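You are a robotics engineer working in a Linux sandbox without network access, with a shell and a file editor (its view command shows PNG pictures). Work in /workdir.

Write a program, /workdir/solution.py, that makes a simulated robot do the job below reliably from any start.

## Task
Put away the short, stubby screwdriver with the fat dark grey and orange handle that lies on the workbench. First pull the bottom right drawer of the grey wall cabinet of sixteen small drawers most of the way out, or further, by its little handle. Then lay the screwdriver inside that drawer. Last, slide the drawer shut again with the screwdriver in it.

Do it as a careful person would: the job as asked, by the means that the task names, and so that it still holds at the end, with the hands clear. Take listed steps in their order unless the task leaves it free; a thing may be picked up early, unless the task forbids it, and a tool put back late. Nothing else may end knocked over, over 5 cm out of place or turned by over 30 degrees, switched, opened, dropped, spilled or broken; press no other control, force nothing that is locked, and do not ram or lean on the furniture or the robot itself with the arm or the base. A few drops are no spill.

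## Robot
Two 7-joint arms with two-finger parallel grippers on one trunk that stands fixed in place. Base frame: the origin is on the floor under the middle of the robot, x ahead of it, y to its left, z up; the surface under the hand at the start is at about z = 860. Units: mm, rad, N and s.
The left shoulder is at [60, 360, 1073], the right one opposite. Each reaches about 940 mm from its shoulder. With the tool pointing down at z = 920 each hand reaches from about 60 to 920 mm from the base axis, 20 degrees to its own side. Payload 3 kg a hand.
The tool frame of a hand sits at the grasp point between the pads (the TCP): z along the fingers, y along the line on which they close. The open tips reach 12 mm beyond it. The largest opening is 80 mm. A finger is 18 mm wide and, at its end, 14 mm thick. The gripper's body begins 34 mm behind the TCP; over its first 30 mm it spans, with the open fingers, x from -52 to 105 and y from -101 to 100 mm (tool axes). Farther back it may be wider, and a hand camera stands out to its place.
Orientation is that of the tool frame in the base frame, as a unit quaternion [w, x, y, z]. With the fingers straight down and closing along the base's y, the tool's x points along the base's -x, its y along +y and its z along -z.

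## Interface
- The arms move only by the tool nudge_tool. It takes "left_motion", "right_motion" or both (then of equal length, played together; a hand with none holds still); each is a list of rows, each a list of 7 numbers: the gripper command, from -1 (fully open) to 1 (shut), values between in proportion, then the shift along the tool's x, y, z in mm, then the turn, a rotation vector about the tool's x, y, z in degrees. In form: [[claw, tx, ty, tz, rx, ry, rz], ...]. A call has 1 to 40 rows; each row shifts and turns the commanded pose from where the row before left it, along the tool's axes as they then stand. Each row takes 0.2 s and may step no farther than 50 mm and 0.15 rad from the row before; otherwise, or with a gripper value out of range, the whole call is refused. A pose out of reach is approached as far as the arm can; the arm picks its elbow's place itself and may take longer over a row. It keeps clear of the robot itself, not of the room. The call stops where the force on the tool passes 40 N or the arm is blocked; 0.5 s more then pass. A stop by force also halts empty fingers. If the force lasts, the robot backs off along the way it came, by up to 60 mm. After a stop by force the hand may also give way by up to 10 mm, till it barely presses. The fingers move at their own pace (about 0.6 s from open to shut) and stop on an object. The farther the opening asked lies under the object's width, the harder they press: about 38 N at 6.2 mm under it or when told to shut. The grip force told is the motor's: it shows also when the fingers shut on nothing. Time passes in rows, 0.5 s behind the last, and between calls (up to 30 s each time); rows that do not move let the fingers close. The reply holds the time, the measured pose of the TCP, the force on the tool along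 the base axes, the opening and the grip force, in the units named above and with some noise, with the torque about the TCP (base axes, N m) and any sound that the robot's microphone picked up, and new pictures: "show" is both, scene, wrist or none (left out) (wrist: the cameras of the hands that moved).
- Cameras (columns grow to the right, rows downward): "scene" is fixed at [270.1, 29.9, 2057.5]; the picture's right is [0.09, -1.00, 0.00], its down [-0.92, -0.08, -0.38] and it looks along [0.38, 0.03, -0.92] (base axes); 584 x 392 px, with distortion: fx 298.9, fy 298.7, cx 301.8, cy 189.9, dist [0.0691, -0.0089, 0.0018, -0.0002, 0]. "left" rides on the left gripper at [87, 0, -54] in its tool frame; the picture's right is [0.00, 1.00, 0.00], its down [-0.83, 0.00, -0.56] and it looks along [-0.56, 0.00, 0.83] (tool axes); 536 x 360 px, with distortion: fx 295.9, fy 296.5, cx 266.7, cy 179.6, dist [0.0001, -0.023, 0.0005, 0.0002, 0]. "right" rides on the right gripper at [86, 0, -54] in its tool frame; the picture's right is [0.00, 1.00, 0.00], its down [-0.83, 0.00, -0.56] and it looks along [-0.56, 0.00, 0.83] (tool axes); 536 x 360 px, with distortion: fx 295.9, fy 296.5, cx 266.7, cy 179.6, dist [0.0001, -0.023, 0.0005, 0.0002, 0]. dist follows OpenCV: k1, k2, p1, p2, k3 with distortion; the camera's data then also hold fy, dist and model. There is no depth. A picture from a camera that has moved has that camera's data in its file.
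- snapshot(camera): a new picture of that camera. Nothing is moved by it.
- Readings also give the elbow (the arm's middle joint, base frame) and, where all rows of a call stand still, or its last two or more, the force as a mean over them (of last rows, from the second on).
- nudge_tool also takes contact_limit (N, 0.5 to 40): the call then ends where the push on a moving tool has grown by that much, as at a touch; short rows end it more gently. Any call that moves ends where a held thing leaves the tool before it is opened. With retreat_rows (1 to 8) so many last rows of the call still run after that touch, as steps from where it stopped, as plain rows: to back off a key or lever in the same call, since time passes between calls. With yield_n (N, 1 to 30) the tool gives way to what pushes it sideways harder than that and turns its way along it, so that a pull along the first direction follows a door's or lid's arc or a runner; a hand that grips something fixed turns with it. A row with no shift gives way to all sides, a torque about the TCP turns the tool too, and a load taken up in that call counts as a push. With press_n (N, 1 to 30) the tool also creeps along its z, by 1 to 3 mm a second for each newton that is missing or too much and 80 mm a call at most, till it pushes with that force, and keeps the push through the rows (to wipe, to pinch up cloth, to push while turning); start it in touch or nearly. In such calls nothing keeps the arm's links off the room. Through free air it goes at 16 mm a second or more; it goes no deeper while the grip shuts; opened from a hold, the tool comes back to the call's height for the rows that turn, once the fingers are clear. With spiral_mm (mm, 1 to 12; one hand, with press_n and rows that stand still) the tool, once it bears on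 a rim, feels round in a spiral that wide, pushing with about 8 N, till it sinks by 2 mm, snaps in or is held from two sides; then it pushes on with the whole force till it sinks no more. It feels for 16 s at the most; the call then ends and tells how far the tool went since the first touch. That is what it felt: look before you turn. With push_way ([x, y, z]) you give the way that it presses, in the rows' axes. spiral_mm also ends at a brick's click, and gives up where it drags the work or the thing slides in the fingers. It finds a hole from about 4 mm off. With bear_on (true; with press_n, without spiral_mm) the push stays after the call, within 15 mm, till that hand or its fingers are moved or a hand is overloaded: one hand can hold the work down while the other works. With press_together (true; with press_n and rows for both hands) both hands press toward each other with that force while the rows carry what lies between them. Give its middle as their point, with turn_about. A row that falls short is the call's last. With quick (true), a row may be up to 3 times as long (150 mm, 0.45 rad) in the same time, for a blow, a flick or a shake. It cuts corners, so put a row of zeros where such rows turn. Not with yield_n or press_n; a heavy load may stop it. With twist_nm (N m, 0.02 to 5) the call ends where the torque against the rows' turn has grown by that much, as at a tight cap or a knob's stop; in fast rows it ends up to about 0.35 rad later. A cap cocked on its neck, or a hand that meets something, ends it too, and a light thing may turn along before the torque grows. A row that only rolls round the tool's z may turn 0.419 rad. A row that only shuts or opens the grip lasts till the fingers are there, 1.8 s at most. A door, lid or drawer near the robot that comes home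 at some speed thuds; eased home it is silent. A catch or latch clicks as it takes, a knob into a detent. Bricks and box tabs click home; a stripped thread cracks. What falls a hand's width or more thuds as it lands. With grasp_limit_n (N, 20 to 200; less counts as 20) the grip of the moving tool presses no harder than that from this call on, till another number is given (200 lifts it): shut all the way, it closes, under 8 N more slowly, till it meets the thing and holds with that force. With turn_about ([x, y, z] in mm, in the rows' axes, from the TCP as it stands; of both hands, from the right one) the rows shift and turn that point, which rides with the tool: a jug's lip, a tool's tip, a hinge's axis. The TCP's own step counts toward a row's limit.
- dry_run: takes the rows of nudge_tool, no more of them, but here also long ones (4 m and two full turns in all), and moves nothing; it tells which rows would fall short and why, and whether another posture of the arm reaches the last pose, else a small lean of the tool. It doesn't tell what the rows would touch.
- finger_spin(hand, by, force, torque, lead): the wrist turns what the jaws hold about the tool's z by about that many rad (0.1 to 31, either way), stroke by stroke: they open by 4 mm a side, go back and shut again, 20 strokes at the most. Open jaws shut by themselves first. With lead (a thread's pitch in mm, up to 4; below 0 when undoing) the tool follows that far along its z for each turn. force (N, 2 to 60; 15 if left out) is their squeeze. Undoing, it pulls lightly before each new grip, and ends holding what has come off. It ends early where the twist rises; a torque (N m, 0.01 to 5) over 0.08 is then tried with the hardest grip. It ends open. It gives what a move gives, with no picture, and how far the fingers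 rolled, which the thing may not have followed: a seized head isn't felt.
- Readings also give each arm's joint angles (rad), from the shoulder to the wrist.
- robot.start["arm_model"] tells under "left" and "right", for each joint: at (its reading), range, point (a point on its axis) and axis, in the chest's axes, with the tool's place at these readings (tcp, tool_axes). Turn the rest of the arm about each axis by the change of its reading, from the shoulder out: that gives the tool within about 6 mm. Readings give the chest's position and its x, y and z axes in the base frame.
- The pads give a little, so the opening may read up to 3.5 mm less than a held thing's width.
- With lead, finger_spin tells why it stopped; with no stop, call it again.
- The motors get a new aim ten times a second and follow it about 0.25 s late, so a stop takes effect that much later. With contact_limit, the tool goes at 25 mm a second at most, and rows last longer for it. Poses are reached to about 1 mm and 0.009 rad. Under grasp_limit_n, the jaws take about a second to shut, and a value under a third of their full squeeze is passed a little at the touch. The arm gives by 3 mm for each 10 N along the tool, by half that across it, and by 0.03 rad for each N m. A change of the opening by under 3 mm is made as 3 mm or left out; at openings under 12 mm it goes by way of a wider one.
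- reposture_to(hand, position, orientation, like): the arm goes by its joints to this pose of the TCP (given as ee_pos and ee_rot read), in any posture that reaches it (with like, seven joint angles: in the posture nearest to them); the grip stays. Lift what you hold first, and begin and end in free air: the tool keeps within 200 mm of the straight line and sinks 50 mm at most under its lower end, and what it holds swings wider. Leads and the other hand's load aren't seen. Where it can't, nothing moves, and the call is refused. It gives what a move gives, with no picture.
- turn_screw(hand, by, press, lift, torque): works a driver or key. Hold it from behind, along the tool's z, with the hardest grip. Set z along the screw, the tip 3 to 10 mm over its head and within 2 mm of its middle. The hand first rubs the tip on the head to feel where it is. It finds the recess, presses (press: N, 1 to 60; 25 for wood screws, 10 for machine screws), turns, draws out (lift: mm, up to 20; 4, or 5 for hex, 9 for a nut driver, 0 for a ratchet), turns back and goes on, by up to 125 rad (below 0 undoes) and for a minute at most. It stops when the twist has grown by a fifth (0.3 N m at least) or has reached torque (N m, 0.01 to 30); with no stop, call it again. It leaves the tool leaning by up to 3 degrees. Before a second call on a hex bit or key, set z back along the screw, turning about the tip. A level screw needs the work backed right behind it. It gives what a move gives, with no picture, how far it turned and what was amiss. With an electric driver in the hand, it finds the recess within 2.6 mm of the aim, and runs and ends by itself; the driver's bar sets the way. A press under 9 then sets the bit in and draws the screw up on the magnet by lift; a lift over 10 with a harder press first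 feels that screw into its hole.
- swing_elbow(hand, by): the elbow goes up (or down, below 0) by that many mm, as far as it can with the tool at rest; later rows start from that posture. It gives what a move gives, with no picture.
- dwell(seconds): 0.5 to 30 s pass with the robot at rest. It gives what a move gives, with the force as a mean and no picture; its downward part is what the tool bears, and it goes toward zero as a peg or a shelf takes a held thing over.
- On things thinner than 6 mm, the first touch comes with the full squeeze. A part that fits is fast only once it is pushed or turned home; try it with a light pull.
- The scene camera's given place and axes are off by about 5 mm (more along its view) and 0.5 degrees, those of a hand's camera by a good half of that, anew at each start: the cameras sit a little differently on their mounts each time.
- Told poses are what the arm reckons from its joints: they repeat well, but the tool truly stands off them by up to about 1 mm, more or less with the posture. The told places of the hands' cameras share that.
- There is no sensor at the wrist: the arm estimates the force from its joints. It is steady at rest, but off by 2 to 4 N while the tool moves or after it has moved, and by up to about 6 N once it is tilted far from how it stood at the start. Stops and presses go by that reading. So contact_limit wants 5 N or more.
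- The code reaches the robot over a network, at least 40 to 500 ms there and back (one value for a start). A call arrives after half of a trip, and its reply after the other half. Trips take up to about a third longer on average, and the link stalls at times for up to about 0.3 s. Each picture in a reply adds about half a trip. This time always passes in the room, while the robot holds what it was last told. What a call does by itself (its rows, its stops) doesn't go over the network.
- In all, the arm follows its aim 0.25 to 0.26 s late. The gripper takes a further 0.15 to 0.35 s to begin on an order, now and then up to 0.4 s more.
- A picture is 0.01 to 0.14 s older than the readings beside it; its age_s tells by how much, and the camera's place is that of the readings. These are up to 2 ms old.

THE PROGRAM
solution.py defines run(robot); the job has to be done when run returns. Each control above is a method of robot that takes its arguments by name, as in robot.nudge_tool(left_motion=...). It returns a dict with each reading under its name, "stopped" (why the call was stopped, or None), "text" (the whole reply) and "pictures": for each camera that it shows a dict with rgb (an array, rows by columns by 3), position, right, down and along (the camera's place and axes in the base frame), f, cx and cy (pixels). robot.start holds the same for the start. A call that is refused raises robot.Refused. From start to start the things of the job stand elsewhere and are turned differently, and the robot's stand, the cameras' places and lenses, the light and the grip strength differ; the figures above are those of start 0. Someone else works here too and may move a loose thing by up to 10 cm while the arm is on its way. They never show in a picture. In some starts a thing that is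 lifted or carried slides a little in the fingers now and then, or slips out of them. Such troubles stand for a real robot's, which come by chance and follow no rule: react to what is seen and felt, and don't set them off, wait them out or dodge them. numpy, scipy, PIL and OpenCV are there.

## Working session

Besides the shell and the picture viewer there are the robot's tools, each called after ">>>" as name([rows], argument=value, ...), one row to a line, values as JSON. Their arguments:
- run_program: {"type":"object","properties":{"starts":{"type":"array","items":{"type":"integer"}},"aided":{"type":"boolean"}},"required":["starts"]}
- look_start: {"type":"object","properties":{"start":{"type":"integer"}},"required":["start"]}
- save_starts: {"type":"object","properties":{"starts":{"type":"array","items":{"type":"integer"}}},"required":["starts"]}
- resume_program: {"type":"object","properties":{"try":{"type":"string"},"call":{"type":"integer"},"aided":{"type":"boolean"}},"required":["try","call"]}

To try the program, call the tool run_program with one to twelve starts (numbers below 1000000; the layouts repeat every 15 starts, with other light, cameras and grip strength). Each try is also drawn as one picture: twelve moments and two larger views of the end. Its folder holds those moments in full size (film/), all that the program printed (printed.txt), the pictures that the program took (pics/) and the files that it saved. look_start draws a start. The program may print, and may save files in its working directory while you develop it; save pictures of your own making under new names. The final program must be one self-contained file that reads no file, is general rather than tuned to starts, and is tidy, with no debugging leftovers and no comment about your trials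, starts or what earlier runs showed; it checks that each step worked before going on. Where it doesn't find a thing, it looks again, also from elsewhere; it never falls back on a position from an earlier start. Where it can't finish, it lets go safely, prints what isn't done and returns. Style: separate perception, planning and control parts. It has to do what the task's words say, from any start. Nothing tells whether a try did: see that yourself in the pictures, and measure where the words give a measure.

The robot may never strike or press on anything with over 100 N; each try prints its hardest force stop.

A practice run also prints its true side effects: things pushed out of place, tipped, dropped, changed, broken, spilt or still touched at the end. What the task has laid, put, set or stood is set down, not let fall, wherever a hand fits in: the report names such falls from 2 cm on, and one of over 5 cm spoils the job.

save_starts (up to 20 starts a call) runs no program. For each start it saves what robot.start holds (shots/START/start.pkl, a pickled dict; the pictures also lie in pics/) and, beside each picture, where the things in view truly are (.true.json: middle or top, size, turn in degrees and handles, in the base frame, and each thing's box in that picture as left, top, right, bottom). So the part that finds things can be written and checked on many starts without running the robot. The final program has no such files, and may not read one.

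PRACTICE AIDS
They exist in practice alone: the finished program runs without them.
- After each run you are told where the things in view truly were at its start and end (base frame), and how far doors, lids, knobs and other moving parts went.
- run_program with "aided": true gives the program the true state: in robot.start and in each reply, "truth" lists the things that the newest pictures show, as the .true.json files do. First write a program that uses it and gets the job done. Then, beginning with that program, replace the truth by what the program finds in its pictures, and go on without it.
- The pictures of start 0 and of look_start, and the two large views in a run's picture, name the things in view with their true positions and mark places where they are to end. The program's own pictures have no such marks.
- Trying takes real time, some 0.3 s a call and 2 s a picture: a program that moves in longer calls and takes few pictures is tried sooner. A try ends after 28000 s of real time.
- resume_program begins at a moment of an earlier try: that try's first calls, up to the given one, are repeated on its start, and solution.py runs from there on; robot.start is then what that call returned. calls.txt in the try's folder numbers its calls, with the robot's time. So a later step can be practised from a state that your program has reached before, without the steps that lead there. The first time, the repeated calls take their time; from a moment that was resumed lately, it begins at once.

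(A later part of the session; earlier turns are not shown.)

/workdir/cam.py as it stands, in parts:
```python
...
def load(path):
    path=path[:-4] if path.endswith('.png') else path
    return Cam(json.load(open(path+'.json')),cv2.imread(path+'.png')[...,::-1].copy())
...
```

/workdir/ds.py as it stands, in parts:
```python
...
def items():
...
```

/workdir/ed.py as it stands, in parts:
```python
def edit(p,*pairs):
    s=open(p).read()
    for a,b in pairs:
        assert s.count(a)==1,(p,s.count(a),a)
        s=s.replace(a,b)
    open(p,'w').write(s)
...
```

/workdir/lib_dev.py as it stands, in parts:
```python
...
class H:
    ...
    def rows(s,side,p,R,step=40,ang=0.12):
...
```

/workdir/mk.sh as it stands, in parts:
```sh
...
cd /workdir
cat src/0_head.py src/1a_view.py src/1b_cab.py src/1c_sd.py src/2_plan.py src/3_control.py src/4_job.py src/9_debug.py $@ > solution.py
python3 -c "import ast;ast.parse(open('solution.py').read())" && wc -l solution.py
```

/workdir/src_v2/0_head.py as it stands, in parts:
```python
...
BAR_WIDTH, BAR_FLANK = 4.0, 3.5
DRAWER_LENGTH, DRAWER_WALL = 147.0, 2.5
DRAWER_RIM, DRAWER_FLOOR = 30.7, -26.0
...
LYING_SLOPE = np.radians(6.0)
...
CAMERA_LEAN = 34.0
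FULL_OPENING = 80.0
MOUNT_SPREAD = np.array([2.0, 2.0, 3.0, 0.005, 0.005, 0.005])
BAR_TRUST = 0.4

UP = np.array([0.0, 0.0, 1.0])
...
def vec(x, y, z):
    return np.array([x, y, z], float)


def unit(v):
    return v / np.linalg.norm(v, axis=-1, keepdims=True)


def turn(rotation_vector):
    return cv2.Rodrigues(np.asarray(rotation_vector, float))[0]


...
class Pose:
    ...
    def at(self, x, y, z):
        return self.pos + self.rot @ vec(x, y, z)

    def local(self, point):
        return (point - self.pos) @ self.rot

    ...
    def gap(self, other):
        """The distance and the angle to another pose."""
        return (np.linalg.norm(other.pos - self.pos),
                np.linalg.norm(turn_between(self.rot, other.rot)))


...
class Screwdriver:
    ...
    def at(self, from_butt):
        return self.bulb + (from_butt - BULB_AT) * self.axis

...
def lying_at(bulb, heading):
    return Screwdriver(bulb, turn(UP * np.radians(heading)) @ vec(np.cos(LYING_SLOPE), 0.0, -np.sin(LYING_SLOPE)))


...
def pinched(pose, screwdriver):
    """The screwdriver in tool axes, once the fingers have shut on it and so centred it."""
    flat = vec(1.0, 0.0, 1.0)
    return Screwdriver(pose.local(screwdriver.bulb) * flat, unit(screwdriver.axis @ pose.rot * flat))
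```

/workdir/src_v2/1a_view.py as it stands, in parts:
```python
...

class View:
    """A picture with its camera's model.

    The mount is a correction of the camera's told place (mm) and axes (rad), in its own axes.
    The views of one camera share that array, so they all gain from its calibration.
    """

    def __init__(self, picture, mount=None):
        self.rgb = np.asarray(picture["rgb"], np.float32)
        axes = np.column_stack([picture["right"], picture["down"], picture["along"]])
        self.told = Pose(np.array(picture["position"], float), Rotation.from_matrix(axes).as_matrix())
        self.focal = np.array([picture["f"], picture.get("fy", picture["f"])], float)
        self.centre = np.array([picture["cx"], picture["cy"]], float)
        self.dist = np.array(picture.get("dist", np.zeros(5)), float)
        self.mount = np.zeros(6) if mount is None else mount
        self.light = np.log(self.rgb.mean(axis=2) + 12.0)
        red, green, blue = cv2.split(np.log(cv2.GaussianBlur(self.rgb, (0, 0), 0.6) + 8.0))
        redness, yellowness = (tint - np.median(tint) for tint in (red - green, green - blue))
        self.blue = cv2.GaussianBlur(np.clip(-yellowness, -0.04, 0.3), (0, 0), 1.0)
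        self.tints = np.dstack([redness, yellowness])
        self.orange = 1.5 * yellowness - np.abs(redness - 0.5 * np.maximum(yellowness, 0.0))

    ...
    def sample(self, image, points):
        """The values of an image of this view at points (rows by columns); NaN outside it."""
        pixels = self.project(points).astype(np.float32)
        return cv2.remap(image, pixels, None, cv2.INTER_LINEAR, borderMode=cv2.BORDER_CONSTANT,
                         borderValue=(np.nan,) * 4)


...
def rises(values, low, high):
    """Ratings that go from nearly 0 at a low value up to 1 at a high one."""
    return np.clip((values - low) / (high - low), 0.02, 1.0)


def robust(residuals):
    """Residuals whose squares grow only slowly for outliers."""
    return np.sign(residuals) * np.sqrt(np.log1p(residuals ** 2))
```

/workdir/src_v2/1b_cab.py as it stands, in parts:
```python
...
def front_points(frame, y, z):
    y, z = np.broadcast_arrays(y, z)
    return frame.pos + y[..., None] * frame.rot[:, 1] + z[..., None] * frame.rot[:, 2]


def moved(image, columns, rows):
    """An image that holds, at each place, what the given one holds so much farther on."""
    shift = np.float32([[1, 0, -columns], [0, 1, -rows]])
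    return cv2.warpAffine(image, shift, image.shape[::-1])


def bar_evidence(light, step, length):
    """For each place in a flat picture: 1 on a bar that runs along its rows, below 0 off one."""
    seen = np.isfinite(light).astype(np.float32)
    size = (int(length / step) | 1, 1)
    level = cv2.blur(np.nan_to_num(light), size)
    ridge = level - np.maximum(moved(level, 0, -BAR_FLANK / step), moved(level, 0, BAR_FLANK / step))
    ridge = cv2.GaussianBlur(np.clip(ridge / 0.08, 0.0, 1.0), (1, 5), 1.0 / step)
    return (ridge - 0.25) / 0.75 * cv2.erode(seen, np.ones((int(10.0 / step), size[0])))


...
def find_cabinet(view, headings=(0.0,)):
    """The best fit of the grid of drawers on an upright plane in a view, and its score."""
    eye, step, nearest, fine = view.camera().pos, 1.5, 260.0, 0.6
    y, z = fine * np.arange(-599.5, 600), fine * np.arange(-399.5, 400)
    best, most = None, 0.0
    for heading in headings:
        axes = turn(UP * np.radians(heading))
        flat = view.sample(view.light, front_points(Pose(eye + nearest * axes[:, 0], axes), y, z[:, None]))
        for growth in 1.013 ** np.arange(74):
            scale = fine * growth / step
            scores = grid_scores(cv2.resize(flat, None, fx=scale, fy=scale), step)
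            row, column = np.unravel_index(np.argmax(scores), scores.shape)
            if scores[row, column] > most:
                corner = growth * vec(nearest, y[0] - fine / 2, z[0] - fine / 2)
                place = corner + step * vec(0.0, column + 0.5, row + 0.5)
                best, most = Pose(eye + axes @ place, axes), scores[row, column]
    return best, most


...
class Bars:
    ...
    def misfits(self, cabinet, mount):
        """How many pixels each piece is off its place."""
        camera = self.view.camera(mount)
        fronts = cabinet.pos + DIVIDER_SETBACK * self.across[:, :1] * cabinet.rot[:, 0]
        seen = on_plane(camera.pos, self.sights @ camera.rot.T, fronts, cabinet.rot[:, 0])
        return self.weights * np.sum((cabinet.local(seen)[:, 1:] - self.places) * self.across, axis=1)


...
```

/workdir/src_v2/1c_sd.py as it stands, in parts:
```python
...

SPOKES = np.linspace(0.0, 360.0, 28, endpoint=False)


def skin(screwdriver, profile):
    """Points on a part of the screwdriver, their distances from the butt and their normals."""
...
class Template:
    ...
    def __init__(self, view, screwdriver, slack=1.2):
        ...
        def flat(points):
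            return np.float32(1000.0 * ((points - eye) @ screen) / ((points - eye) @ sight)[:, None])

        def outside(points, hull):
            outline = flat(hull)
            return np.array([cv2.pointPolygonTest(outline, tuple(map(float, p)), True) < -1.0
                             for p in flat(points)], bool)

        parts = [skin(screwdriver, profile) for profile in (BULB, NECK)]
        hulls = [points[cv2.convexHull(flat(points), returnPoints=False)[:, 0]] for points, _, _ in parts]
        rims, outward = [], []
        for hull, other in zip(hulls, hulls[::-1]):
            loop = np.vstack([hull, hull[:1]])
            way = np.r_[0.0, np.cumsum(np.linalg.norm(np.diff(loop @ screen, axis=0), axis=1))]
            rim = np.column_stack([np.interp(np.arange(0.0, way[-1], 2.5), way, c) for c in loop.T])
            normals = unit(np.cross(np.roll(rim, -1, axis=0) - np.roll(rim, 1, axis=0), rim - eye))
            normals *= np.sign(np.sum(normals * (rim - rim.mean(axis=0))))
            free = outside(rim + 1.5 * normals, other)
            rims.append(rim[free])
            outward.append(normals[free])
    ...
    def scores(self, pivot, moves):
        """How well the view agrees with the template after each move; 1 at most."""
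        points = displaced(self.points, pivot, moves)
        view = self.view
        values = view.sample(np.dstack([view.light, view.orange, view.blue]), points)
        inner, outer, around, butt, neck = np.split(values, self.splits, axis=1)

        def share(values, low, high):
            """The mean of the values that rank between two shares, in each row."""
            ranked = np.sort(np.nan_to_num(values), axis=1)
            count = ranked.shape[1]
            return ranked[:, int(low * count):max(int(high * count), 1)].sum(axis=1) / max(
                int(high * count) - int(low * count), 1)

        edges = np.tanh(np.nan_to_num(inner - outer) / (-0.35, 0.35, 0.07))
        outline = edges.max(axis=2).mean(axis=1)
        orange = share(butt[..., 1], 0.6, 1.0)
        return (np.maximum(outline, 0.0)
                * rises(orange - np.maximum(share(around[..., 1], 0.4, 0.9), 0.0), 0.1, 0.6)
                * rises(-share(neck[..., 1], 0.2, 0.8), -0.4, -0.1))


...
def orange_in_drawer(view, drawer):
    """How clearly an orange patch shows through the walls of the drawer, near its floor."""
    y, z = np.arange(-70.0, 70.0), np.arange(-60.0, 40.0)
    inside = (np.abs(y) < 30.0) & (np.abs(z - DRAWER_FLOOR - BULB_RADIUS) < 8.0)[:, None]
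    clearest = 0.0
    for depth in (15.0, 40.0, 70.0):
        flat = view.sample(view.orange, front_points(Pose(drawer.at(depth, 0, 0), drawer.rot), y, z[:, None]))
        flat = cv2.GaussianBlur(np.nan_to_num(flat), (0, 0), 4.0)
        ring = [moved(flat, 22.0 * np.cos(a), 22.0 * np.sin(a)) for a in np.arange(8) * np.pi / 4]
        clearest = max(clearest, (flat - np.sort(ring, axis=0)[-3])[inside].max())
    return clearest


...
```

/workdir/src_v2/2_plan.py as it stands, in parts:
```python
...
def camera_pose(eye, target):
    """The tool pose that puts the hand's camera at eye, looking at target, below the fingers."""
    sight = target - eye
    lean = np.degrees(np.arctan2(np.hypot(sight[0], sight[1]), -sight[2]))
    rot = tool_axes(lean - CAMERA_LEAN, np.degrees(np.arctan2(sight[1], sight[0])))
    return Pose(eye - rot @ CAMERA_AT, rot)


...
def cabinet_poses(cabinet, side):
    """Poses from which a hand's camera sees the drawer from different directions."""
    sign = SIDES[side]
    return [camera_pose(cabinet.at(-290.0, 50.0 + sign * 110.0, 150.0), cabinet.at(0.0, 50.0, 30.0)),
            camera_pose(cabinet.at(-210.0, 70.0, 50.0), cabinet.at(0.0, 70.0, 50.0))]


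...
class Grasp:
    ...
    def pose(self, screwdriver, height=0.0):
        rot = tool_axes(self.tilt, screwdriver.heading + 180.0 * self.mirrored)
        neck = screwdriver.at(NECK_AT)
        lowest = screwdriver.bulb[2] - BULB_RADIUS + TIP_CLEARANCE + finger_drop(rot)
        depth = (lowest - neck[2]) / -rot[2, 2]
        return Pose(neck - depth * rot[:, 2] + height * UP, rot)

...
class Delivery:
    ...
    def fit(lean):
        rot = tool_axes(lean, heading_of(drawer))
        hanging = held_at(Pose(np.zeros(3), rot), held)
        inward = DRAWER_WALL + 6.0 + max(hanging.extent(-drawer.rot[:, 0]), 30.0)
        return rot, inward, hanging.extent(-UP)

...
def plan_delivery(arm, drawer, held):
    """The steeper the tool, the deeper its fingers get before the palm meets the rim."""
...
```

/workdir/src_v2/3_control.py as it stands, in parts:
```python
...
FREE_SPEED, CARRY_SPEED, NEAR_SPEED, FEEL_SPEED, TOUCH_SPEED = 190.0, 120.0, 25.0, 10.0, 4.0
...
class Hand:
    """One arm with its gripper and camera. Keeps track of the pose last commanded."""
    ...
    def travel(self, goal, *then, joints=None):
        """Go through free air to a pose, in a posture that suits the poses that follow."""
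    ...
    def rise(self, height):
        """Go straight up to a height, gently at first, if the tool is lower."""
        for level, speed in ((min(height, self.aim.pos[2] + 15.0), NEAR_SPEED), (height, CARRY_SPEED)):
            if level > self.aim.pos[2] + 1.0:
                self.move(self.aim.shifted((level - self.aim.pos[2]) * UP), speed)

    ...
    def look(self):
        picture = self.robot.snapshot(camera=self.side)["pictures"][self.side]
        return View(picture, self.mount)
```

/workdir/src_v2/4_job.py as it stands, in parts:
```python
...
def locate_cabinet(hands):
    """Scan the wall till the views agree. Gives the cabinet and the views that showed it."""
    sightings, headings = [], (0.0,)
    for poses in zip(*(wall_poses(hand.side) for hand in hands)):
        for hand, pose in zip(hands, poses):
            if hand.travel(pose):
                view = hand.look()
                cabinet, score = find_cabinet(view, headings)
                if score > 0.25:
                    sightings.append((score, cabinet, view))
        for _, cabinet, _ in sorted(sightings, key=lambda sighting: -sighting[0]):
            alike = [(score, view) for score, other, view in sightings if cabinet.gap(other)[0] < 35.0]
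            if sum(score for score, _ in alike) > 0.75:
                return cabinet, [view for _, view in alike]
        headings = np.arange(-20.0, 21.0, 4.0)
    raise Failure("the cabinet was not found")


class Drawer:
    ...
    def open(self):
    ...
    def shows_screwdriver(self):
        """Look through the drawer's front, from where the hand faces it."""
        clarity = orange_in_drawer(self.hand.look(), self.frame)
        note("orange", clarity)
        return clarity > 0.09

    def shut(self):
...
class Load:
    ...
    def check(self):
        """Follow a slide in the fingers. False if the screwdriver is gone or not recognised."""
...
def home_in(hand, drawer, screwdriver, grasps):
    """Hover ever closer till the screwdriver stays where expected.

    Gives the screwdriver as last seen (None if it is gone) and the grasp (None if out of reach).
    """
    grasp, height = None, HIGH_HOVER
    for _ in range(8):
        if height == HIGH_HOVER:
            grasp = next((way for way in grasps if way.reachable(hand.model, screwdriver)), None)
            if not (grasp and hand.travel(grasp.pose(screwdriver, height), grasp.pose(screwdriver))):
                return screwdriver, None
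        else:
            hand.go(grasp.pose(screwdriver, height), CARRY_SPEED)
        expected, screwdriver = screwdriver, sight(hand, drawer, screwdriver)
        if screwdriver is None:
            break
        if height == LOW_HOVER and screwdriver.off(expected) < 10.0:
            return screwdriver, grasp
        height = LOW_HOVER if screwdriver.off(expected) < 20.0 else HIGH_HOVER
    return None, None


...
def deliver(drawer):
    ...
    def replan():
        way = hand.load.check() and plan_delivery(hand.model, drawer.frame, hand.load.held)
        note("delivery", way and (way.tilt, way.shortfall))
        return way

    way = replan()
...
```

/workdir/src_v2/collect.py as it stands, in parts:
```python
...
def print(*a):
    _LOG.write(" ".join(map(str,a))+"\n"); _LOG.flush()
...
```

```bash
cd /workdir; python3 - <<'E'
import re
from ed import *
edit('src/0_head.py',
('''    return Screwdriver(bulb, turn(UP * np.radians(heading)) @ vec(np.cos(LYING_SLOPE), 0.0, -np.sin(LYING_SLOPE)))
''','''    """The screwdriver at rest on a level surface, where its tip slopes down a little."""
    sloping = vec(np.cos(LYING_SLOPE), 0.0, -np.sin(LYING_SLOPE))
    return Screwdriver(bulb, turn(UP * np.radians(heading)) @ sloping)
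'''),
('''    return Screwdriver(pose.local(screwdriver.bulb) * flat, unit(screwdriver.axis @ pose.rot * flat))
''','''    return Screwdriver(pose.local(screwdriver.bulb) * flat,
                       unit(screwdriver.axis @ pose.rot * flat))
'''),
('''FULL_OPENING = 80.0
MOUNT_SPREAD = np.array([2.0, 2.0, 3.0, 0.005, 0.005, 0.005])
BAR_TRUST = 0.4
''','''FULL_OPENING = 80.0
'''))
edit('src/1a_view.py',
('''class View:
''','''MOUNT_SPREAD = np.array([2.0, 2.0, 3.0, 0.005, 0.005, 0.005])   # of a camera's place and axes
BAR_TRUST = 0.4     # weight of one piece of a bar against what is told of the camera
SPOKES = np.linspace(0.0, 360.0, 28, endpoint=False)    # angles about the screwdriver's axis


class View:
'''),
('''        self.told = Pose(np.array(picture["position"], float), Rotation.from_matrix(axes).as_matrix())
''','''        self.told = Pose(vec(*picture["position"]), Rotation.from_matrix(axes).as_matrix())
'''))
edit('src/1b_cab.py',
('''    ridge = level - np.maximum(moved(level, 0, -BAR_FLANK / step), moved(level, 0, BAR_FLANK / step))
''','''    flank = BAR_FLANK / step
    ridge = level - np.maximum(moved(level, 0, -flank), moved(level, 0, flank))
'''),
('''        flat = view.sample(view.light, front_points(Pose(eye + nearest * axes[:, 0], axes), y, z[:, None]))
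''','''        plane = Pose(eye + nearest * axes[:, 0], axes)
        flat = view.sample(view.light, front_points(plane, y, z[:, None]))
'''),
('''        return self.weights * np.sum((cabinet.local(seen)[:, 1:] - self.places) * self.across, axis=1)
''','''        offsets = cabinet.local(seen)[:, 1:] - self.places
        return self.weights * np.sum(offsets * self.across, axis=1)
'''))
edit('src/1c_sd.py',
('''SPOKES = np.linspace(0.0, 360.0, 28, endpoint=False)


''',''),
('''            return np.float32(1000.0 * ((points - eye) @ screen) / ((points - eye) @ sight)[:, None])
''','''            rays = points - eye
            return np.float32(1000.0 * (rays @ screen) / (rays @ sight)[:, None])
'''),
('''        hulls = [points[cv2.convexHull(flat(points), returnPoints=False)[:, 0]] for points, _, _ in parts]
''','''        hulls = [points[cv2.convexHull(flat(points), returnPoints=False)[:, 0]]
                 for points, _, _ in parts]
'''),
('''        flat = view.sample(view.orange, front_points(Pose(drawer.at(depth, 0, 0), drawer.rot), y, z[:, None]))
''','''        plane = Pose(drawer.at(depth, 0.0, 0.0), drawer.rot)
        flat = view.sample(view.orange, front_points(plane, y, z[:, None]))
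'''),
('''        def share(values, low, high):
            """The mean of the values that rank between two shares, in each row."""
            ranked = np.sort(np.nan_to_num(values), axis=1)
            count = ranked.shape[1]
            return ranked[:, int(low * count):max(int(high * count), 1)].sum(axis=1) / max(
                int(high * count) - int(low * count), 1)

''',''),
('''        orange = share(butt[..., 1], 0.6, 1.0)
        return (np.maximum(outline, 0.0)
                * rises(orange - np.maximum(share(around[..., 1], 0.4, 0.9), 0.0), 0.1, 0.6)
                * rises(-share(neck[..., 1], 0.2, 0.8), -0.4, -0.1))
''','''        background = np.maximum(ranked_mean(around[..., 1], 0.4, 0.9), 0.0)
        return (np.maximum(outline, 0.0)
                * rises(ranked_mean(butt[..., 1], 0.6, 1.0) - background, 0.1, 0.6)
                * rises(-ranked_mean(neck[..., 1], 0.2, 0.8), -0.4, -0.1))
'''))
edit('src/1a_view.py',
('''def robust(residuals):''','''def ranked_mean(rows, low, high):
    """The mean of the values that rank between two shares, in each row."""
    first, last = int(low * rows.shape[1]), int(high * rows.shape[1])
    ranked = np.sort(np.nan_to_num(rows), axis=1)
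    return ranked[:, first:max(last, 1)].sum(axis=1) / max(last - first, 1)


def robust(residuals):'''))
edit('src/2_plan.py',
('''    return [camera_pose(cabinet.at(-290.0, 50.0 + sign * 110.0, 150.0), cabinet.at(0.0, 50.0, 30.0)),
            camera_pose(cabinet.at(-210.0, 70.0, 50.0), cabinet.at(0.0, 70.0, 50.0))]
''','''    lines = (((-290.0, 50.0 + sign * 110.0, 150.0), (0.0, 50.0, 30.0)),
             ((-210.0, 70.0, 50.0), (0.0, 70.0, 50.0)))
    return [camera_pose(cabinet.at(*eye), cabinet.at(*target)) for eye, target in lines]
'''))
edit('src/3_control.py',
('''        for level, speed in ((min(height, self.aim.pos[2] + 15.0), NEAR_SPEED), (height, CARRY_SPEED)):
''','''        clear = min(height, self.aim.pos[2] + 15.0)
        for level, speed in ((clear, NEAR_SPEED), (height, CARRY_SPEED)):
'''))
p='src/4_job.py'
edit(p,
('''            alike = [(score, view) for score, other, view in sightings if cabinet.gap(other)[0] < 35.0]
''','''            alike = [(score, view) for score, other, view in fits if cabinet.gap(other)[0] < 35.0]
'''),
('''    sightings, headings = [], (0.0,)
''','''    fits, headings = [], (0.0,)
'''),
('sightings.append((score, cabinet, view))','fits.append((score, cabinet, view))'),
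('sorted(sightings, key=lambda sighting: -sighting[0])','sorted(fits, key=lambda fit: -fit[0])'),
('''            if not (grasp and hand.travel(grasp.pose(screwdriver, height), grasp.pose(screwdriver))):
                return screwdriver, None
''','''            hover = grasp and grasp.pose(screwdriver, height)
            if not (hover and hand.travel(hover, grasp.pose(screwdriver))):
                return screwdriver, None
'''),
('''        clarity = orange_in_drawer(self.hand.look(), self.frame)
        note("orange", clarity)
        return clarity > 0.09
''','''        return orange_in_drawer(self.hand.look(), self.frame) > 0.09
'''),
('''        way = hand.load.check() and plan_delivery(hand.model, drawer.frame, hand.load.held)
        note("delivery", way and (way.tilt, way.shortfall))
        return way
''','''        return hand.load.check() and plan_delivery(hand.model, drawer.frame, hand.load.held)
'''))
s=open(p).read()
s=re.sub(r'(?m)^\s*note\(.*\)\n(?=.)',lambda m:'',s) if False else ''.join(l for l in s.splitlines(True) if not l.lstrip().startswith('note('))
open(p,'w').write(s)
E
cat > src/9_debug.py <<'E'


import json
np.set_printoptions(precision=2, suppress=True, linewidth=200)
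_LOG = open("log.txt", "w")
_N = [0]
def note(*a):
    _LOG.write("   # " + " ".join(map(str, a)) + "\n"); _LOG.flush()
def _wrap(name):
    f = getattr(Hand, name)
    def g(self, *a, **k):
        r = f(self, *a, **k)
        L = self.readings
        _LOG.write(f"t={L['t']:.1f} {self.side[0]} {name} -> {r} at={self.pose.pos} err={self.pose.pos-self.aim.pos} F={L[self.side+'_ft_force']} w={self.width} {(L.get('stopped') or '')[:90]} {L.get('sounds') or L.get('sound') or ''}\n"); _LOG.flush()
        return r
    setattr(Hand, name, g)
for _n in ("move", "travel", "jaws"): _wrap(_n)
def _look(self):
    p = self.robot.snapshot(camera=self.side)["pictures"][self.side]
    n = f"d{_N[0]:02d}"; _N[0] += 1
    cv2.imwrite(n + ".png", p["rgb"][..., ::-1])
    d = {k: (v.tolist() if hasattr(v, "tolist") else v) for k, v in p.items() if k != "rgb"}
    d.update(side=self.side, tool_pos=self.pose.pos.tolist(), tool_rot=self.pose.rot.tolist(), mount=self.mount.tolist())
    json.dump(d, open(n + ".json", "w")); note("picture", n)
    return View(p, self.mount)
Hand.look = _look
def _after(owner, name, tell):
    f = owner[name] if isinstance(owner, dict) else getattr(owner, name)
    def g(*a, **k):
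        r = f(*a, **k); tell(r, *a); return r
    if isinstance(owner, dict): owner[name] = g
    else: setattr(owner, name, g)
_G = globals()
_after(_G, "fit_cabinet", lambda r, *a: note("look", r[0].pos, r[1]))
_after(_G, "sight", lambda r, *a: note("sight", r.bulb, round(r.heading), round(r.score, 2)) if r else note("no sight"))
_after(_G, "orange_in_drawer", lambda r, *a: note("orange", r))
_after(_G, "relay", lambda r, *a: note("relay", r is not None))
_after(Drawer, "_push_home", lambda r, *a: note("shut", r))
_after(Drawer, "_pull", lambda r, d: note("pulled", d.pulled))
_after(Hand, "descend", lambda r, h, goal: note("down", h.pose.pos - goal.pos))
_after(Pattern, "follow", lambda r, *a: note("hold", 0, r))
_after(Load, "check", lambda r, l: r or note("lost"))
_after(_G, "deliver", lambda r, *a: r or note("no delivery"))
_home = home_in
def home_in(hand, drawer, s, grasps):
    note("search", s.bulb, round(s.heading), round(s.score, 2))
    return _home(hand, drawer, s, grasps)
E
cat > mkfinal.sh <<'E'
#!/bin/bash
cd /workdir
cat src/0_head.py src/1a_view.py src/1b_cab.py src/1c_sd.py src/2_plan.py src/3_control.py src/4_job.py > solution.py
python3 - <<'P'
import ast,re,collections,builtins
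s=open('solution.py').read().rstrip('\n')+'\n'
s=re.sub(r'\n{4,}','\n\n\n',s)
s=re.sub(r'(?<=[^\n])\n\n?(?=# ={20,}\n# \w|# --- )','\n\n\n',s)
open('solution.py','w').write(s)
t=ast.parse(s)
words=collections.Counter(re.findall(r'[A-Za-z_]\w*',s))
defs=set()
for n in ast.walk(t):
    if isinstance(n,(ast.FunctionDef,ast.ClassDef)): defs.add(n.name)
    if isinstance(n,ast.Name) and isinstance(n.ctx,ast.Store): defs.add(n.id)
    if isinstance(n,ast.Attribute) and isinstance(n.ctx,ast.Store): defs.add(n.attr)
    if isinstance(n,ast.arg): defs.add(n.arg)
    if isinstance(n,ast.alias): defs.add(n.asname or n.name)
print('unused:',sorted(d for d in defs if words[d]<2 and not d.startswith('__')))
print('undefined:',sorted({n.id for n in ast.walk(t) if isinstance(n,ast.Name) and n.id not in defs and not hasattr(builtins,n.id)}))
print('long:',[i+1 for i,l in enumerate(s.split('\n')) if len(l)>100], 'lines',s.count('\n'))
for f in ast.walk(t):
    if isinstance(f,ast.FunctionDef):
        st={n.id for n in ast.walk(f) if isinstance(n,ast.Name) and isinstance(n.ctx,ast.Store)}|{a.arg for a in f.args.args}
        ld={n.id for n in ast.walk(f) if isinstance(n,ast.Name) and isinstance(n.ctx,ast.Load)}
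        if st-ld-{'_','self'}: print(f.name,'unused local',st-ld-{'_','self'})
P
E
chmod +x mkfinal.sh; ./mkfinal.sh; grep -n "note\|open(" solution.py
```

```text
unused: ['DRAWER_LENGTH', 'run']
undefined: ['trouble']
long: [] lines 1395
1148:    def open(self):
1384:        drawer.open()
```

```bash
cd /workdir; sed -i 's/^DRAWER_LENGTH, DRAWER_WALL = 147.0, 2.5/DRAWER_WALL = 2.5/' src/0_head.py; ./mkfinal.sh; python3 -c "import solution"; md5sum solution.py; cp solution.py final_a.py
```

```text
unused: ['run']
undefined: ['trouble']
long: [] lines 1395
dcf765c79517eff4f57f5b8f88f0330e  solution.py
```

>>> run_program(starts=[300,301,302,303,304,305,306,307])

```text
start 300: the program ran to its end; ended at 169 s after 73 calls; force stops 0; side effects: none; picture: runs/016_start300/film.png
truly, at the start (base frame, mm): bottom right small parts cabinet drawer middle [964.0, -55.0, 1199.0], slid to 0.0 (shut 0.0, open 125.0); stubby screwdriver middle [448.0, 187.0, 872.0], turned -21.0 degrees; bottom right small parts cabinet drawer inside top [966.0, -55.0, 1182.0], turned -90.0 degrees
truly, at the end (base frame, mm): bottom right small parts cabinet drawer middle [964.0, -55.0, 1199.0], slid to -0.0 (shut 0.0, open 125.0); bottom right small parts cabinet drawer inside top [966.0, -55.0, 1182.0], turned -90.0 degrees; big screwdriver middle [255.0, 492.0, 896.0], turned -172.0 degrees; oak chisel middle [288.0, 566.0, 901.0], turned 21.0 degrees; orange pliers middle [311.0, 594.0, 899.0], turned -155.0 degrees; maroon screwdriver middle [276.0, 512.0, 889.0], turned -172.0 degrees; orange pliers handle middle [294.0, 594.0, 898.0], turned to 0.0 degrees (shut 0.0, open 28.0); rusty bolster middle [312.0, 626.0, 906.0], turned 178.0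 degrees; ash tool handle middle [165.0, 583.0, 890.0], turned -81.0 degrees; split chisel handle middle [215.0, 521.0, 884.0], turned 6.0 degrees; long chisel middle [298.0, 492.0, 887.0], turned 180.0 degrees
truly, parts that move: bottom right small parts cabinet drawer slides from 0 (shut) to 125 (open) mm: 0 at the start, 0 to 124.8 on the way, -0 at the end; right screw turns from -1080 (shut) to 0 (open) degrees: 0 at the start, 0 to 0 on the way, 0 at the end; left screw turns from -1080 (shut) to 0 (open) degrees: -1080 at the start, -1080 to -1080 on the way, -1080 at the end; orange pliers handle turns from 0 (shut) to 28 (open) degrees: 0 at the start, 0 to 0 on the way, 0 at the end; second right small parts cabinet drawer slides from 0 (shut) to 125 (open) mm: 0 at the start, 0 to 0 on the way, 0 at the end; top right small parts cabinet drawer slides from 0 (shut) to 125 (open) mm: 0 at the start, 0 to 0 on the way, 0 at the end; third right small parts cabinet drawer slides from 0 (shut) to 125 (open) mm: 0 at the start, 0 to 0 on the way, 0 at the end; second third small parts cabinet drawer slides from 0 (shut) to 125 (open) mm: 0 at the start, 0 to 0 on the way, 0 at the end
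Done: the screwdriver is in the shut drawer.

start 301: the program ran to its end; ended at 178 s after 73 calls; force stops 0; side effects: none; picture: runs/016_start301/film.png
truly, at the start (base frame, mm): bottom right small parts cabinet drawer middle [1014.0, 95.0, 1199.0], slid to 0.0 (shut 0.0, open 125.0); stubby screwdriver middle [437.0, 189.0, 872.0], turned 156.0 degrees; bottom right small parts cabinet drawer inside top [1016.0, 95.0, 1182.0], turned -90.0 degrees
truly, at the end (base frame, mm): bottom right small parts cabinet drawer middle [1014.0, 95.0, 1199.0], slid to -0.0 (shut 0.0, open 125.0); stubby screwdriver middle [1007.0, 94.0, 1193.0], turned 1.0 degrees
truly, parts that move: bottom right small parts cabinet drawer slides from 0 (shut) to 125 (open) mm: 0 at the start, 0 to 124.8 on the way, -0 at the end; second third small parts cabinet drawer slides from 0 (shut) to 125 (open) mm: 0 at the start, 0 to 0 on the way, 0 at the end; top third small parts cabinet drawer slides from 0 (shut) to 125 (open) mm: 0 at the start, 0 to 0 on the way, 0 at the end; second second small parts cabinet drawer slides from 0 (shut) to 125 (open) mm: 0 at the start, 0 to 0 on the way, 0 at the end; third third small parts cabinet drawer slides from 0 (shut) to 125 (open) mm: 0 at the start, 0 to 0 on the way, 0 at the end; top second small parts cabinet drawer slides from 0 (shut) to 125 (open) mm: 0 at the start, 0 to 0 on the way, 0 at the end; third second small parts cabinet drawer slides from 0 (shut) to 125 (open) mm: 0 at the start, 0 to 0 on the way, 0 at the end; second right small parts cabinet drawer slides from 0 (shut) to 125 (open) mm: 0 at the start, 0 to 0 on the way, 0 at the end
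Done: the screwdriver is in the shut drawer.

start 302: the program ran to its end; ended at 169 s after 71 calls; force stops 0; side effects: none; picture: runs/016_start302/film.png
truly, at the start (base frame, mm): bottom right small parts cabinet drawer middle [964.0, 45.0, 1199.0], slid to 0.0 (shut 0.0, open 125.0); stubby screwdriver middle [303.0, 4.0, 872.0], turned 159.0 degrees
truly, at the end (base frame, mm): bottom right small parts cabinet drawer middle [964.0, 45.0, 1199.0], slid to -0.0 (shut 0.0, open 125.0); stubby screwdriver middle [954.0, 43.0, 1193.0], turned 2.0 degrees; bottom right small parts cabinet drawer inside top [966.0, 45.0, 1182.0], turned -90.0 degrees; big screwdriver middle [255.0, 592.0, 896.0], turned -172.0 degrees
truly, parts that move: bottom right small parts cabinet drawer slides from 0 (shut) to 125 (open) mm: 0 at the start, 0 to 124.8 on the way, -0 at the end; right screw turns from -1080 (shut) to 0 (open) degrees: 0 at the start, 0 to 0 on the way, 0 at the end; second third small parts cabinet drawer slides from 0 (shut) to 125 (open) mm: 0 at the start, 0 to 0 on the way, 0 at the end; top third small parts cabinet drawer slides from 0 (shut) to 125 (open) mm: 0 at the start, 0 to 0 on the way, 0 at the end; second second small parts cabinet drawer slides from 0 (shut) to 125 (open) mm: 0 at the start, 0 to 0 on the way, 0 at the end; top second small parts cabinet drawer slides from 0 (shut) to 125 (open) mm: 0 at the start, 0 to 0 on the way, 0 at the end; third third small parts cabinet drawer slides from 0 (shut) to 125 (open) mm: 0 at the start, 0 to 0 on the way, 0 at the end; third second small parts cabinet drawer slides from 0 (shut) to 125 (open) mm: 0 at the start, 0 to 0 on the way, 0 at the end
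Done: the screwdriver is in the shut drawer.

start 303: the program ran to its end; ended at 145 s after 70 calls; force stops 0; side effects: none; picture: runs/016_start303/film.png
truly, at the start (base frame, mm): bottom right small parts cabinet drawer middle [914.0, 94.0, 1199.0], slid to 0.0 (shut 0.0, open 125.0); stubby screwdriver middle [365.0, 255.0, 872.0], turned -15.0 degrees; bottom right small parts cabinet drawer inside top [916.0, 94.0, 1182.0], turned -90.0 degrees
truly, at the end (base frame, mm): bottom right small parts cabinet drawer middle [914.0, 94.0, 1199.0], slid to -0.0 (shut 0.0, open 125.0); stubby screwdriver middle [910.0, 94.0, 1193.0], turned -1.0 degrees; big screwdriver middle [205.0, 642.0, 896.0], turned -172.0 degrees
truly, parts that move: bottom right small parts cabinet drawer slides from 0 (shut) to 125 (open) mm: 0 at the start, 0 to 124.8 on the way, -0 at the end; second third small parts cabinet drawer slides from 0 (shut) to 125 (open) mm: 0 at the start, 0 to 0 on the way, 0 at the end; third third small parts cabinet drawer slides from 0 (shut) to 125 (open) mm: 0 at the start, 0 to 0 on the way, 0 at the end; top third small parts cabinet drawer slides from 0 (shut) to 125 (open) mm: 0 at the start, 0 to 0 on the way, 0 at the end; second second small parts cabinet drawer slides from 0 (shut) to 125 (open) mm: 0 at the start, 0 to 0 on the way, 0 at the end; third second small parts cabinet drawer slides from 0 (shut) to 125 (open) mm: 0 at the start, 0 to 0 on the way, 0 at the end; second right small parts cabinet drawer slides from 0 (shut) to 125 (open) mm: 0 at the start, 0 to 0 on the way, 0 at the end; third right small parts cabinet drawer slides from 0 (shut) to 125 (open) mm: 0 at the start, 0 to 0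 on the way, 0 at the end
Done: the screwdriver is in the shut drawer.

start 304: the program ran to its end; ended at 147 s after 74 calls; force stops 0; side effects: none; picture: runs/016_start304/film.png
truly, at the start (base frame, mm): bottom right small parts cabinet drawer middle [914.0, 94.0, 1199.0], slid to 0.0 (shut 0.0, open 125.0); stubby screwdriver middle [362.0, 342.0, 872.0], turned 25.0 degrees; bottom right small parts cabinet drawer inside top [916.0, 94.0, 1182.0], turned -90.0 degrees
truly, at the end (base frame, mm): bottom right small parts cabinet drawer middle [914.0, 94.0, 1199.0], slid to -0.0 (shut 0.0, open 125.0); stubby screwdriver middle [909.0, 94.0, 1193.0], turned 0.0 degrees; bottom right small parts cabinet drawer inside top [916.0, 94.0, 1182.0], turned -90.0 degrees; big screwdriver middle [205.0, 642.0, 896.0], turned -172.0 degrees
truly, parts that move: bottom right small parts cabinet drawer slides from 0 (shut) to 125 (open) mm: 0 at the start, 0 to 124.8 on the way, -0 at the end; second third small parts cabinet drawer slides from 0 (shut) to 125 (open) mm: 0 at the start, 0 to 0 on the way, 0 at the end; third third small parts cabinet drawer slides from 0 (shut) to 125 (open) mm: 0 at the start, 0 to 0 on the way, 0 at the end; top third small parts cabinet drawer slides from 0 (shut) to 125 (open) mm: 0 at the start, 0 to 0 on the way, 0 at the end; second second small parts cabinet drawer slides from 0 (shut) to 125 (open) mm: 0 at the start, 0 to 0 on the way, 0 at the end; third second small parts cabinet drawer slides from 0 (shut) to 125 (open) mm: 0 at the start, 0 to 0 on the way, 0 at the end; second right small parts cabinet drawer slides from 0 (shut) to 125 (open) mm: 0 at the start, 0 to 0 on the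 way, 0 at the end; third right small parts cabinet drawer slides from 0 (shut) to 125 (open) mm: 0 at the start, 0 to 0 on the way, 0 at the end
Done: the screwdriver is in the shut drawer.

start 305: the program ran to its end; ended at 144 s after 71 calls; force stops 0; side effects: none; picture: runs/016_start305/film.png
truly, at the start (base frame, mm): bottom right small parts cabinet drawer middle [964.0, 44.0, 1199.0], slid to 0.0 (shut 0.0, open 125.0); stubby screwdriver middle [310.0, -60.0, 872.0], turned 0.0 degrees; bottom right small parts cabinet drawer inside top [966.0, 44.0, 1182.0], turned -90.0 degrees
truly, at the end (base frame, mm): bottom right small parts cabinet drawer middle [964.0, 44.0, 1199.0], slid to -0.0 (shut 0.0, open 125.0); stubby screwdriver middle [957.0, 44.0, 1193.0], turned 1.0 degrees; big screwdriver middle [255.0, 592.0, 896.0], turned -172.0 degrees
truly, parts that move: bottom right small parts cabinet drawer slides from 0 (shut) to 125 (open) mm: 0 at the start, 0 to 124.8 on the way, -0 at the end; right screw turns from -1080 (shut) to 0 (open) degrees: 0 at the start, 0 to 0 on the way, 0 at the end; second third small parts cabinet drawer slides from 0 (shut) to 125 (open) mm: 0 at the start, 0 to 0 on the way, 0 at the end; top third small parts cabinet drawer slides from 0 (shut) to 125 (open) mm: 0 at the start, 0 to 0 on the way, 0 at the end; second second small parts cabinet drawer slides from 0 (shut) to 125 (open) mm: 0 at the start, 0 to 0 on the way, 0 at the end; top second small parts cabinet drawer slides from 0 (shut) to 125 (open) mm: 0 at the start, 0 to 0 on the way, 0 at the end; third third small parts cabinet drawer slides from 0 (shut) to 125 (open) mm: 0 at the start, 0 to 0 on the way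, 0 at the end; third second small parts cabinet drawer slides from 0 (shut) to 125 (open) mm: 0 at the start, 0 to 0 on the way, 0 at the end
Done: the screwdriver is in the shut drawer.

start 306: the program ran to its end; ended at 148 s after 71 calls; force stops 0; side effects: none; picture: runs/016_start306/film.png
truly, at the start (base frame, mm): bottom right small parts cabinet drawer middle [964.0, -6.0, 1199.0], slid to 0.0 (shut 0.0, open 125.0); stubby screwdriver middle [449.0, -140.0, 872.0], turned -72.0 degrees; bottom right small parts cabinet drawer inside top [965.0, -6.0, 1182.0], turned -90.0 degrees
truly, at the end (base frame, mm): bottom right small parts cabinet drawer middle [964.0, -6.0, 1199.0], slid to -0.0 (shut 0.0, open 125.0); big screwdriver middle [255.0, 542.0, 896.0], turned -172.0 degrees; oak chisel middle [288.0, 616.0, 901.0], turned 21.0 degrees; maroon screwdriver middle [276.0, 562.0, 889.0], turned -172.0 degrees; long chisel middle [298.0, 542.0, 887.0], turned 180.0 degrees
truly, parts that move: bottom right small parts cabinet drawer slides from 0 (shut) to 125 (open) mm: 0 at the start, 0 to 124.8 on the way, -0 at the end; right screw turns from -1080 (shut) to 0 (open) degrees: 0 at the start, 0 to 0 on the way, 0 at the end; left screw turns from -1080 (shut) to 0 (open) degrees: -1080 at the start, -1080 to -1080 on the way, -1080 at the end; second right small parts cabinet drawer slides from 0 (shut) to 125 (open) mm: 0 at the start, 0 to 0 on the way, 0 at the end; top right small parts cabinet drawer slides from 0 (shut) to 125 (open) mm: 0 at the start, 0 to 0 on the way, 0 at the end; third right small parts cabinet drawer slides from 0 (shut) to 125 (open) mm: 0 at the start, 0 to 0 on the way, 0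 at the end; second third small parts cabinet drawer slides from 0 (shut) to 125 (open) mm: 0 at the start, 0 to 0 on the way, 0 at the end; top third small parts cabinet drawer slides from 0 (shut) to 125 (open) mm: 0 at the start, 0 to 0 on the way, 0 at the end
Done: the screwdriver is in the shut drawer.

start 307: the program ran to its end; ended at 160 s after 70 calls; force stops 0; side effects: none; picture: runs/016_start307/film.png
truly, at the start (base frame, mm): bottom right small parts cabinet drawer middle [964.0, 44.0, 1199.0], slid to 0.0 (shut 0.0, open 125.0); stubby screwdriver middle [391.0, -47.0, 872.0], turned -10.0 degrees; bottom right small parts cabinet drawer inside top [966.0, 44.0, 1182.0], turned -90.0 degrees
truly, at the end (base frame, mm): bottom right small parts cabinet drawer middle [964.0, 44.0, 1199.0], slid to -0.0 (shut 0.0, open 125.0); stubby screwdriver middle [961.0, 44.0, 1193.0], turned 1.0 degrees; bottom right small parts cabinet drawer inside top [966.0, 44.0, 1182.0], turned -90.0 degrees; big screwdriver middle [255.0, 592.0, 896.0], turned -172.0 degrees
truly, parts that move: bottom right small parts cabinet drawer slides from 0 (shut) to 125 (open) mm: 0 at the start, 0 to 124.8 on the way, -0 at the end; right screw turns from -1080 (shut) to 0 (open) degrees: 0 at the start, 0 to 0 on the way, 0 at the end; second third small parts cabinet drawer slides from 0 (shut) to 125 (open) mm: 0 at the start, 0 to 0 on the way, 0 at the end; top third small parts cabinet drawer slides from 0 (shut) to 125 (open) mm: 0 at the start, 0 to 0 on the way, 0 at the end; second second small parts cabinet drawer slides from 0 (shut) to 125 (open) mm: 0 at the start, 0 to 0 on the way, 0 at the end; third third small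 parts cabinet drawer slides from 0 (shut) to 125 (open) mm: 0 at the start, 0 to 0 on the way, 0 at the end; top second small parts cabinet drawer slides from 0 (shut) to 125 (open) mm: 0 at the start, 0 to 0 on the way, 0 at the end; third second small parts cabinet drawer slides from 0 (shut) to 125 (open) mm: 0 at the start, 0 to 0 on the way, 0 at the end
Done: the screwdriver is in the shut drawer.
```

```bash
cd /workdir; ls runs/016_start300 runs/016_start300/pics runs/016_start300/film; tail -5 runs/016_start300/calls.txt | cut -c1-250; cat last.py
```

```text
runs/016_start300:
calls.txt
film
film.png
pics
printed.txt
solution.py

runs/016_start300/film:
00_0s.png
01_18s.png
02_32s.png
03_45s.png
04_56s.png
05_68s.png
06_89s.png
07_104s.png
08_116s.png
09_134s.png
10_153s.png
11_169s.png

runs/016_start300/pics:
000_left.json
000_left.png
000_right.json
000_right.png
000_scene.json
000_scene.png
002_left.json
002_left.png
005_right.json
005_right.png
009_right.json
009_right.png
012_right.json
012_right.png
017_right.json
017_right.png
019_right.json
019_right.png
041_right.json
041_right.png
043_right.json
043_right.png
046_right.json
046_right.png
055_right.json
055_right.png
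060_right.json
060_right.png
064_right.json
064_right.png
069_right.json
069_right.png
080_right.json
080_right.png
093_right.json
093_right.png
69 161.7 s nudge_tool
70 162.8 s nudge_tool
71 163.2 s snapshot
72 164.5 s reposture_to
73 168.4 s reposture_to
from dev import *
# pictures given as run:n
ims=[]
for a in sys.argv[2:]:
    r,n=a.split(':'); im=cv2.resize(rv(r,int(n))[0].rgb,(400,269)); im=np.ascontiguousarray(255*np.clip(im/255,0,1)**0.75).astype(np.uint8)
    cv2.putText(im,a.split('start')[1],(3,14),0,0.5,(255,255,0)); ims.append(im)
save('o.png',tile(ims,int(sys.argv[1])))
```

View /workdir/runs/016_start300/film.png

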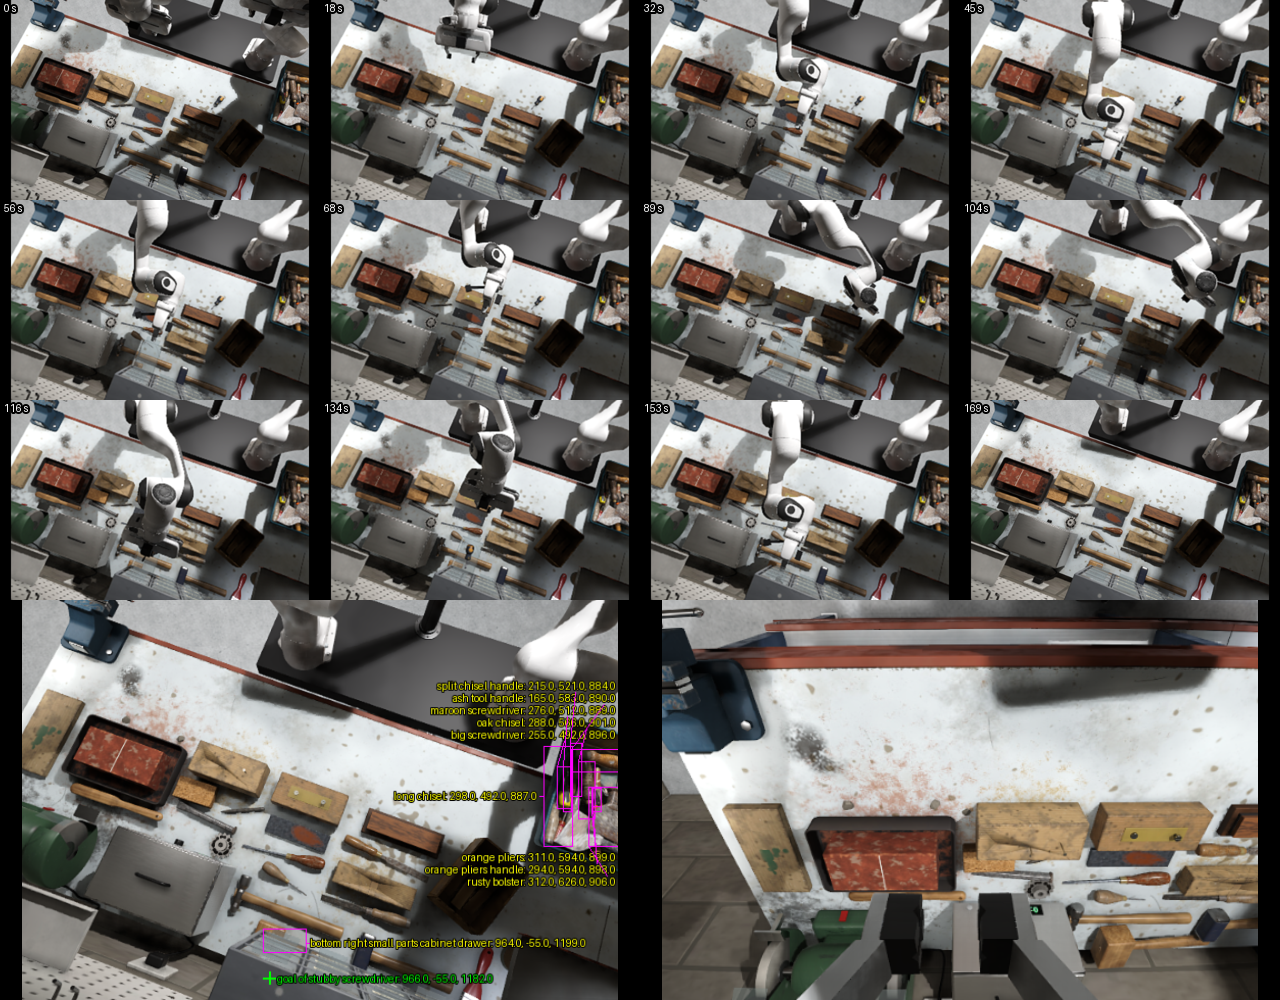

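```bash
cd /workdir; cat > ends.py <<'E'
import sys,glob,cv2,numpy as np
ims=[]
for r in sys.argv[1:]:
    fs=sorted(glob.glob(r+'/pics/*.png'))
    im=cv2.imread(fs[-1]); im=cv2.resize(im[20:340,60:476],(312,240))
    im=np.ascontiguousarray(255*(im/255.)**0.7).astype(np.uint8)
    cv2.putText(im,r.split('start')[1],(3,14),0,0.5,(0,255,255)); ims.append(im)
while len(ims)%4: ims.append(np.zeros_like(ims[0]))
cv2.imwrite('o.png',np.vstack([np.hstack(ims[i:i+4]) for i in range(0,len(ims),4)]))
E
python3 ends.py runs/016_*
```

```text
(no output)
```

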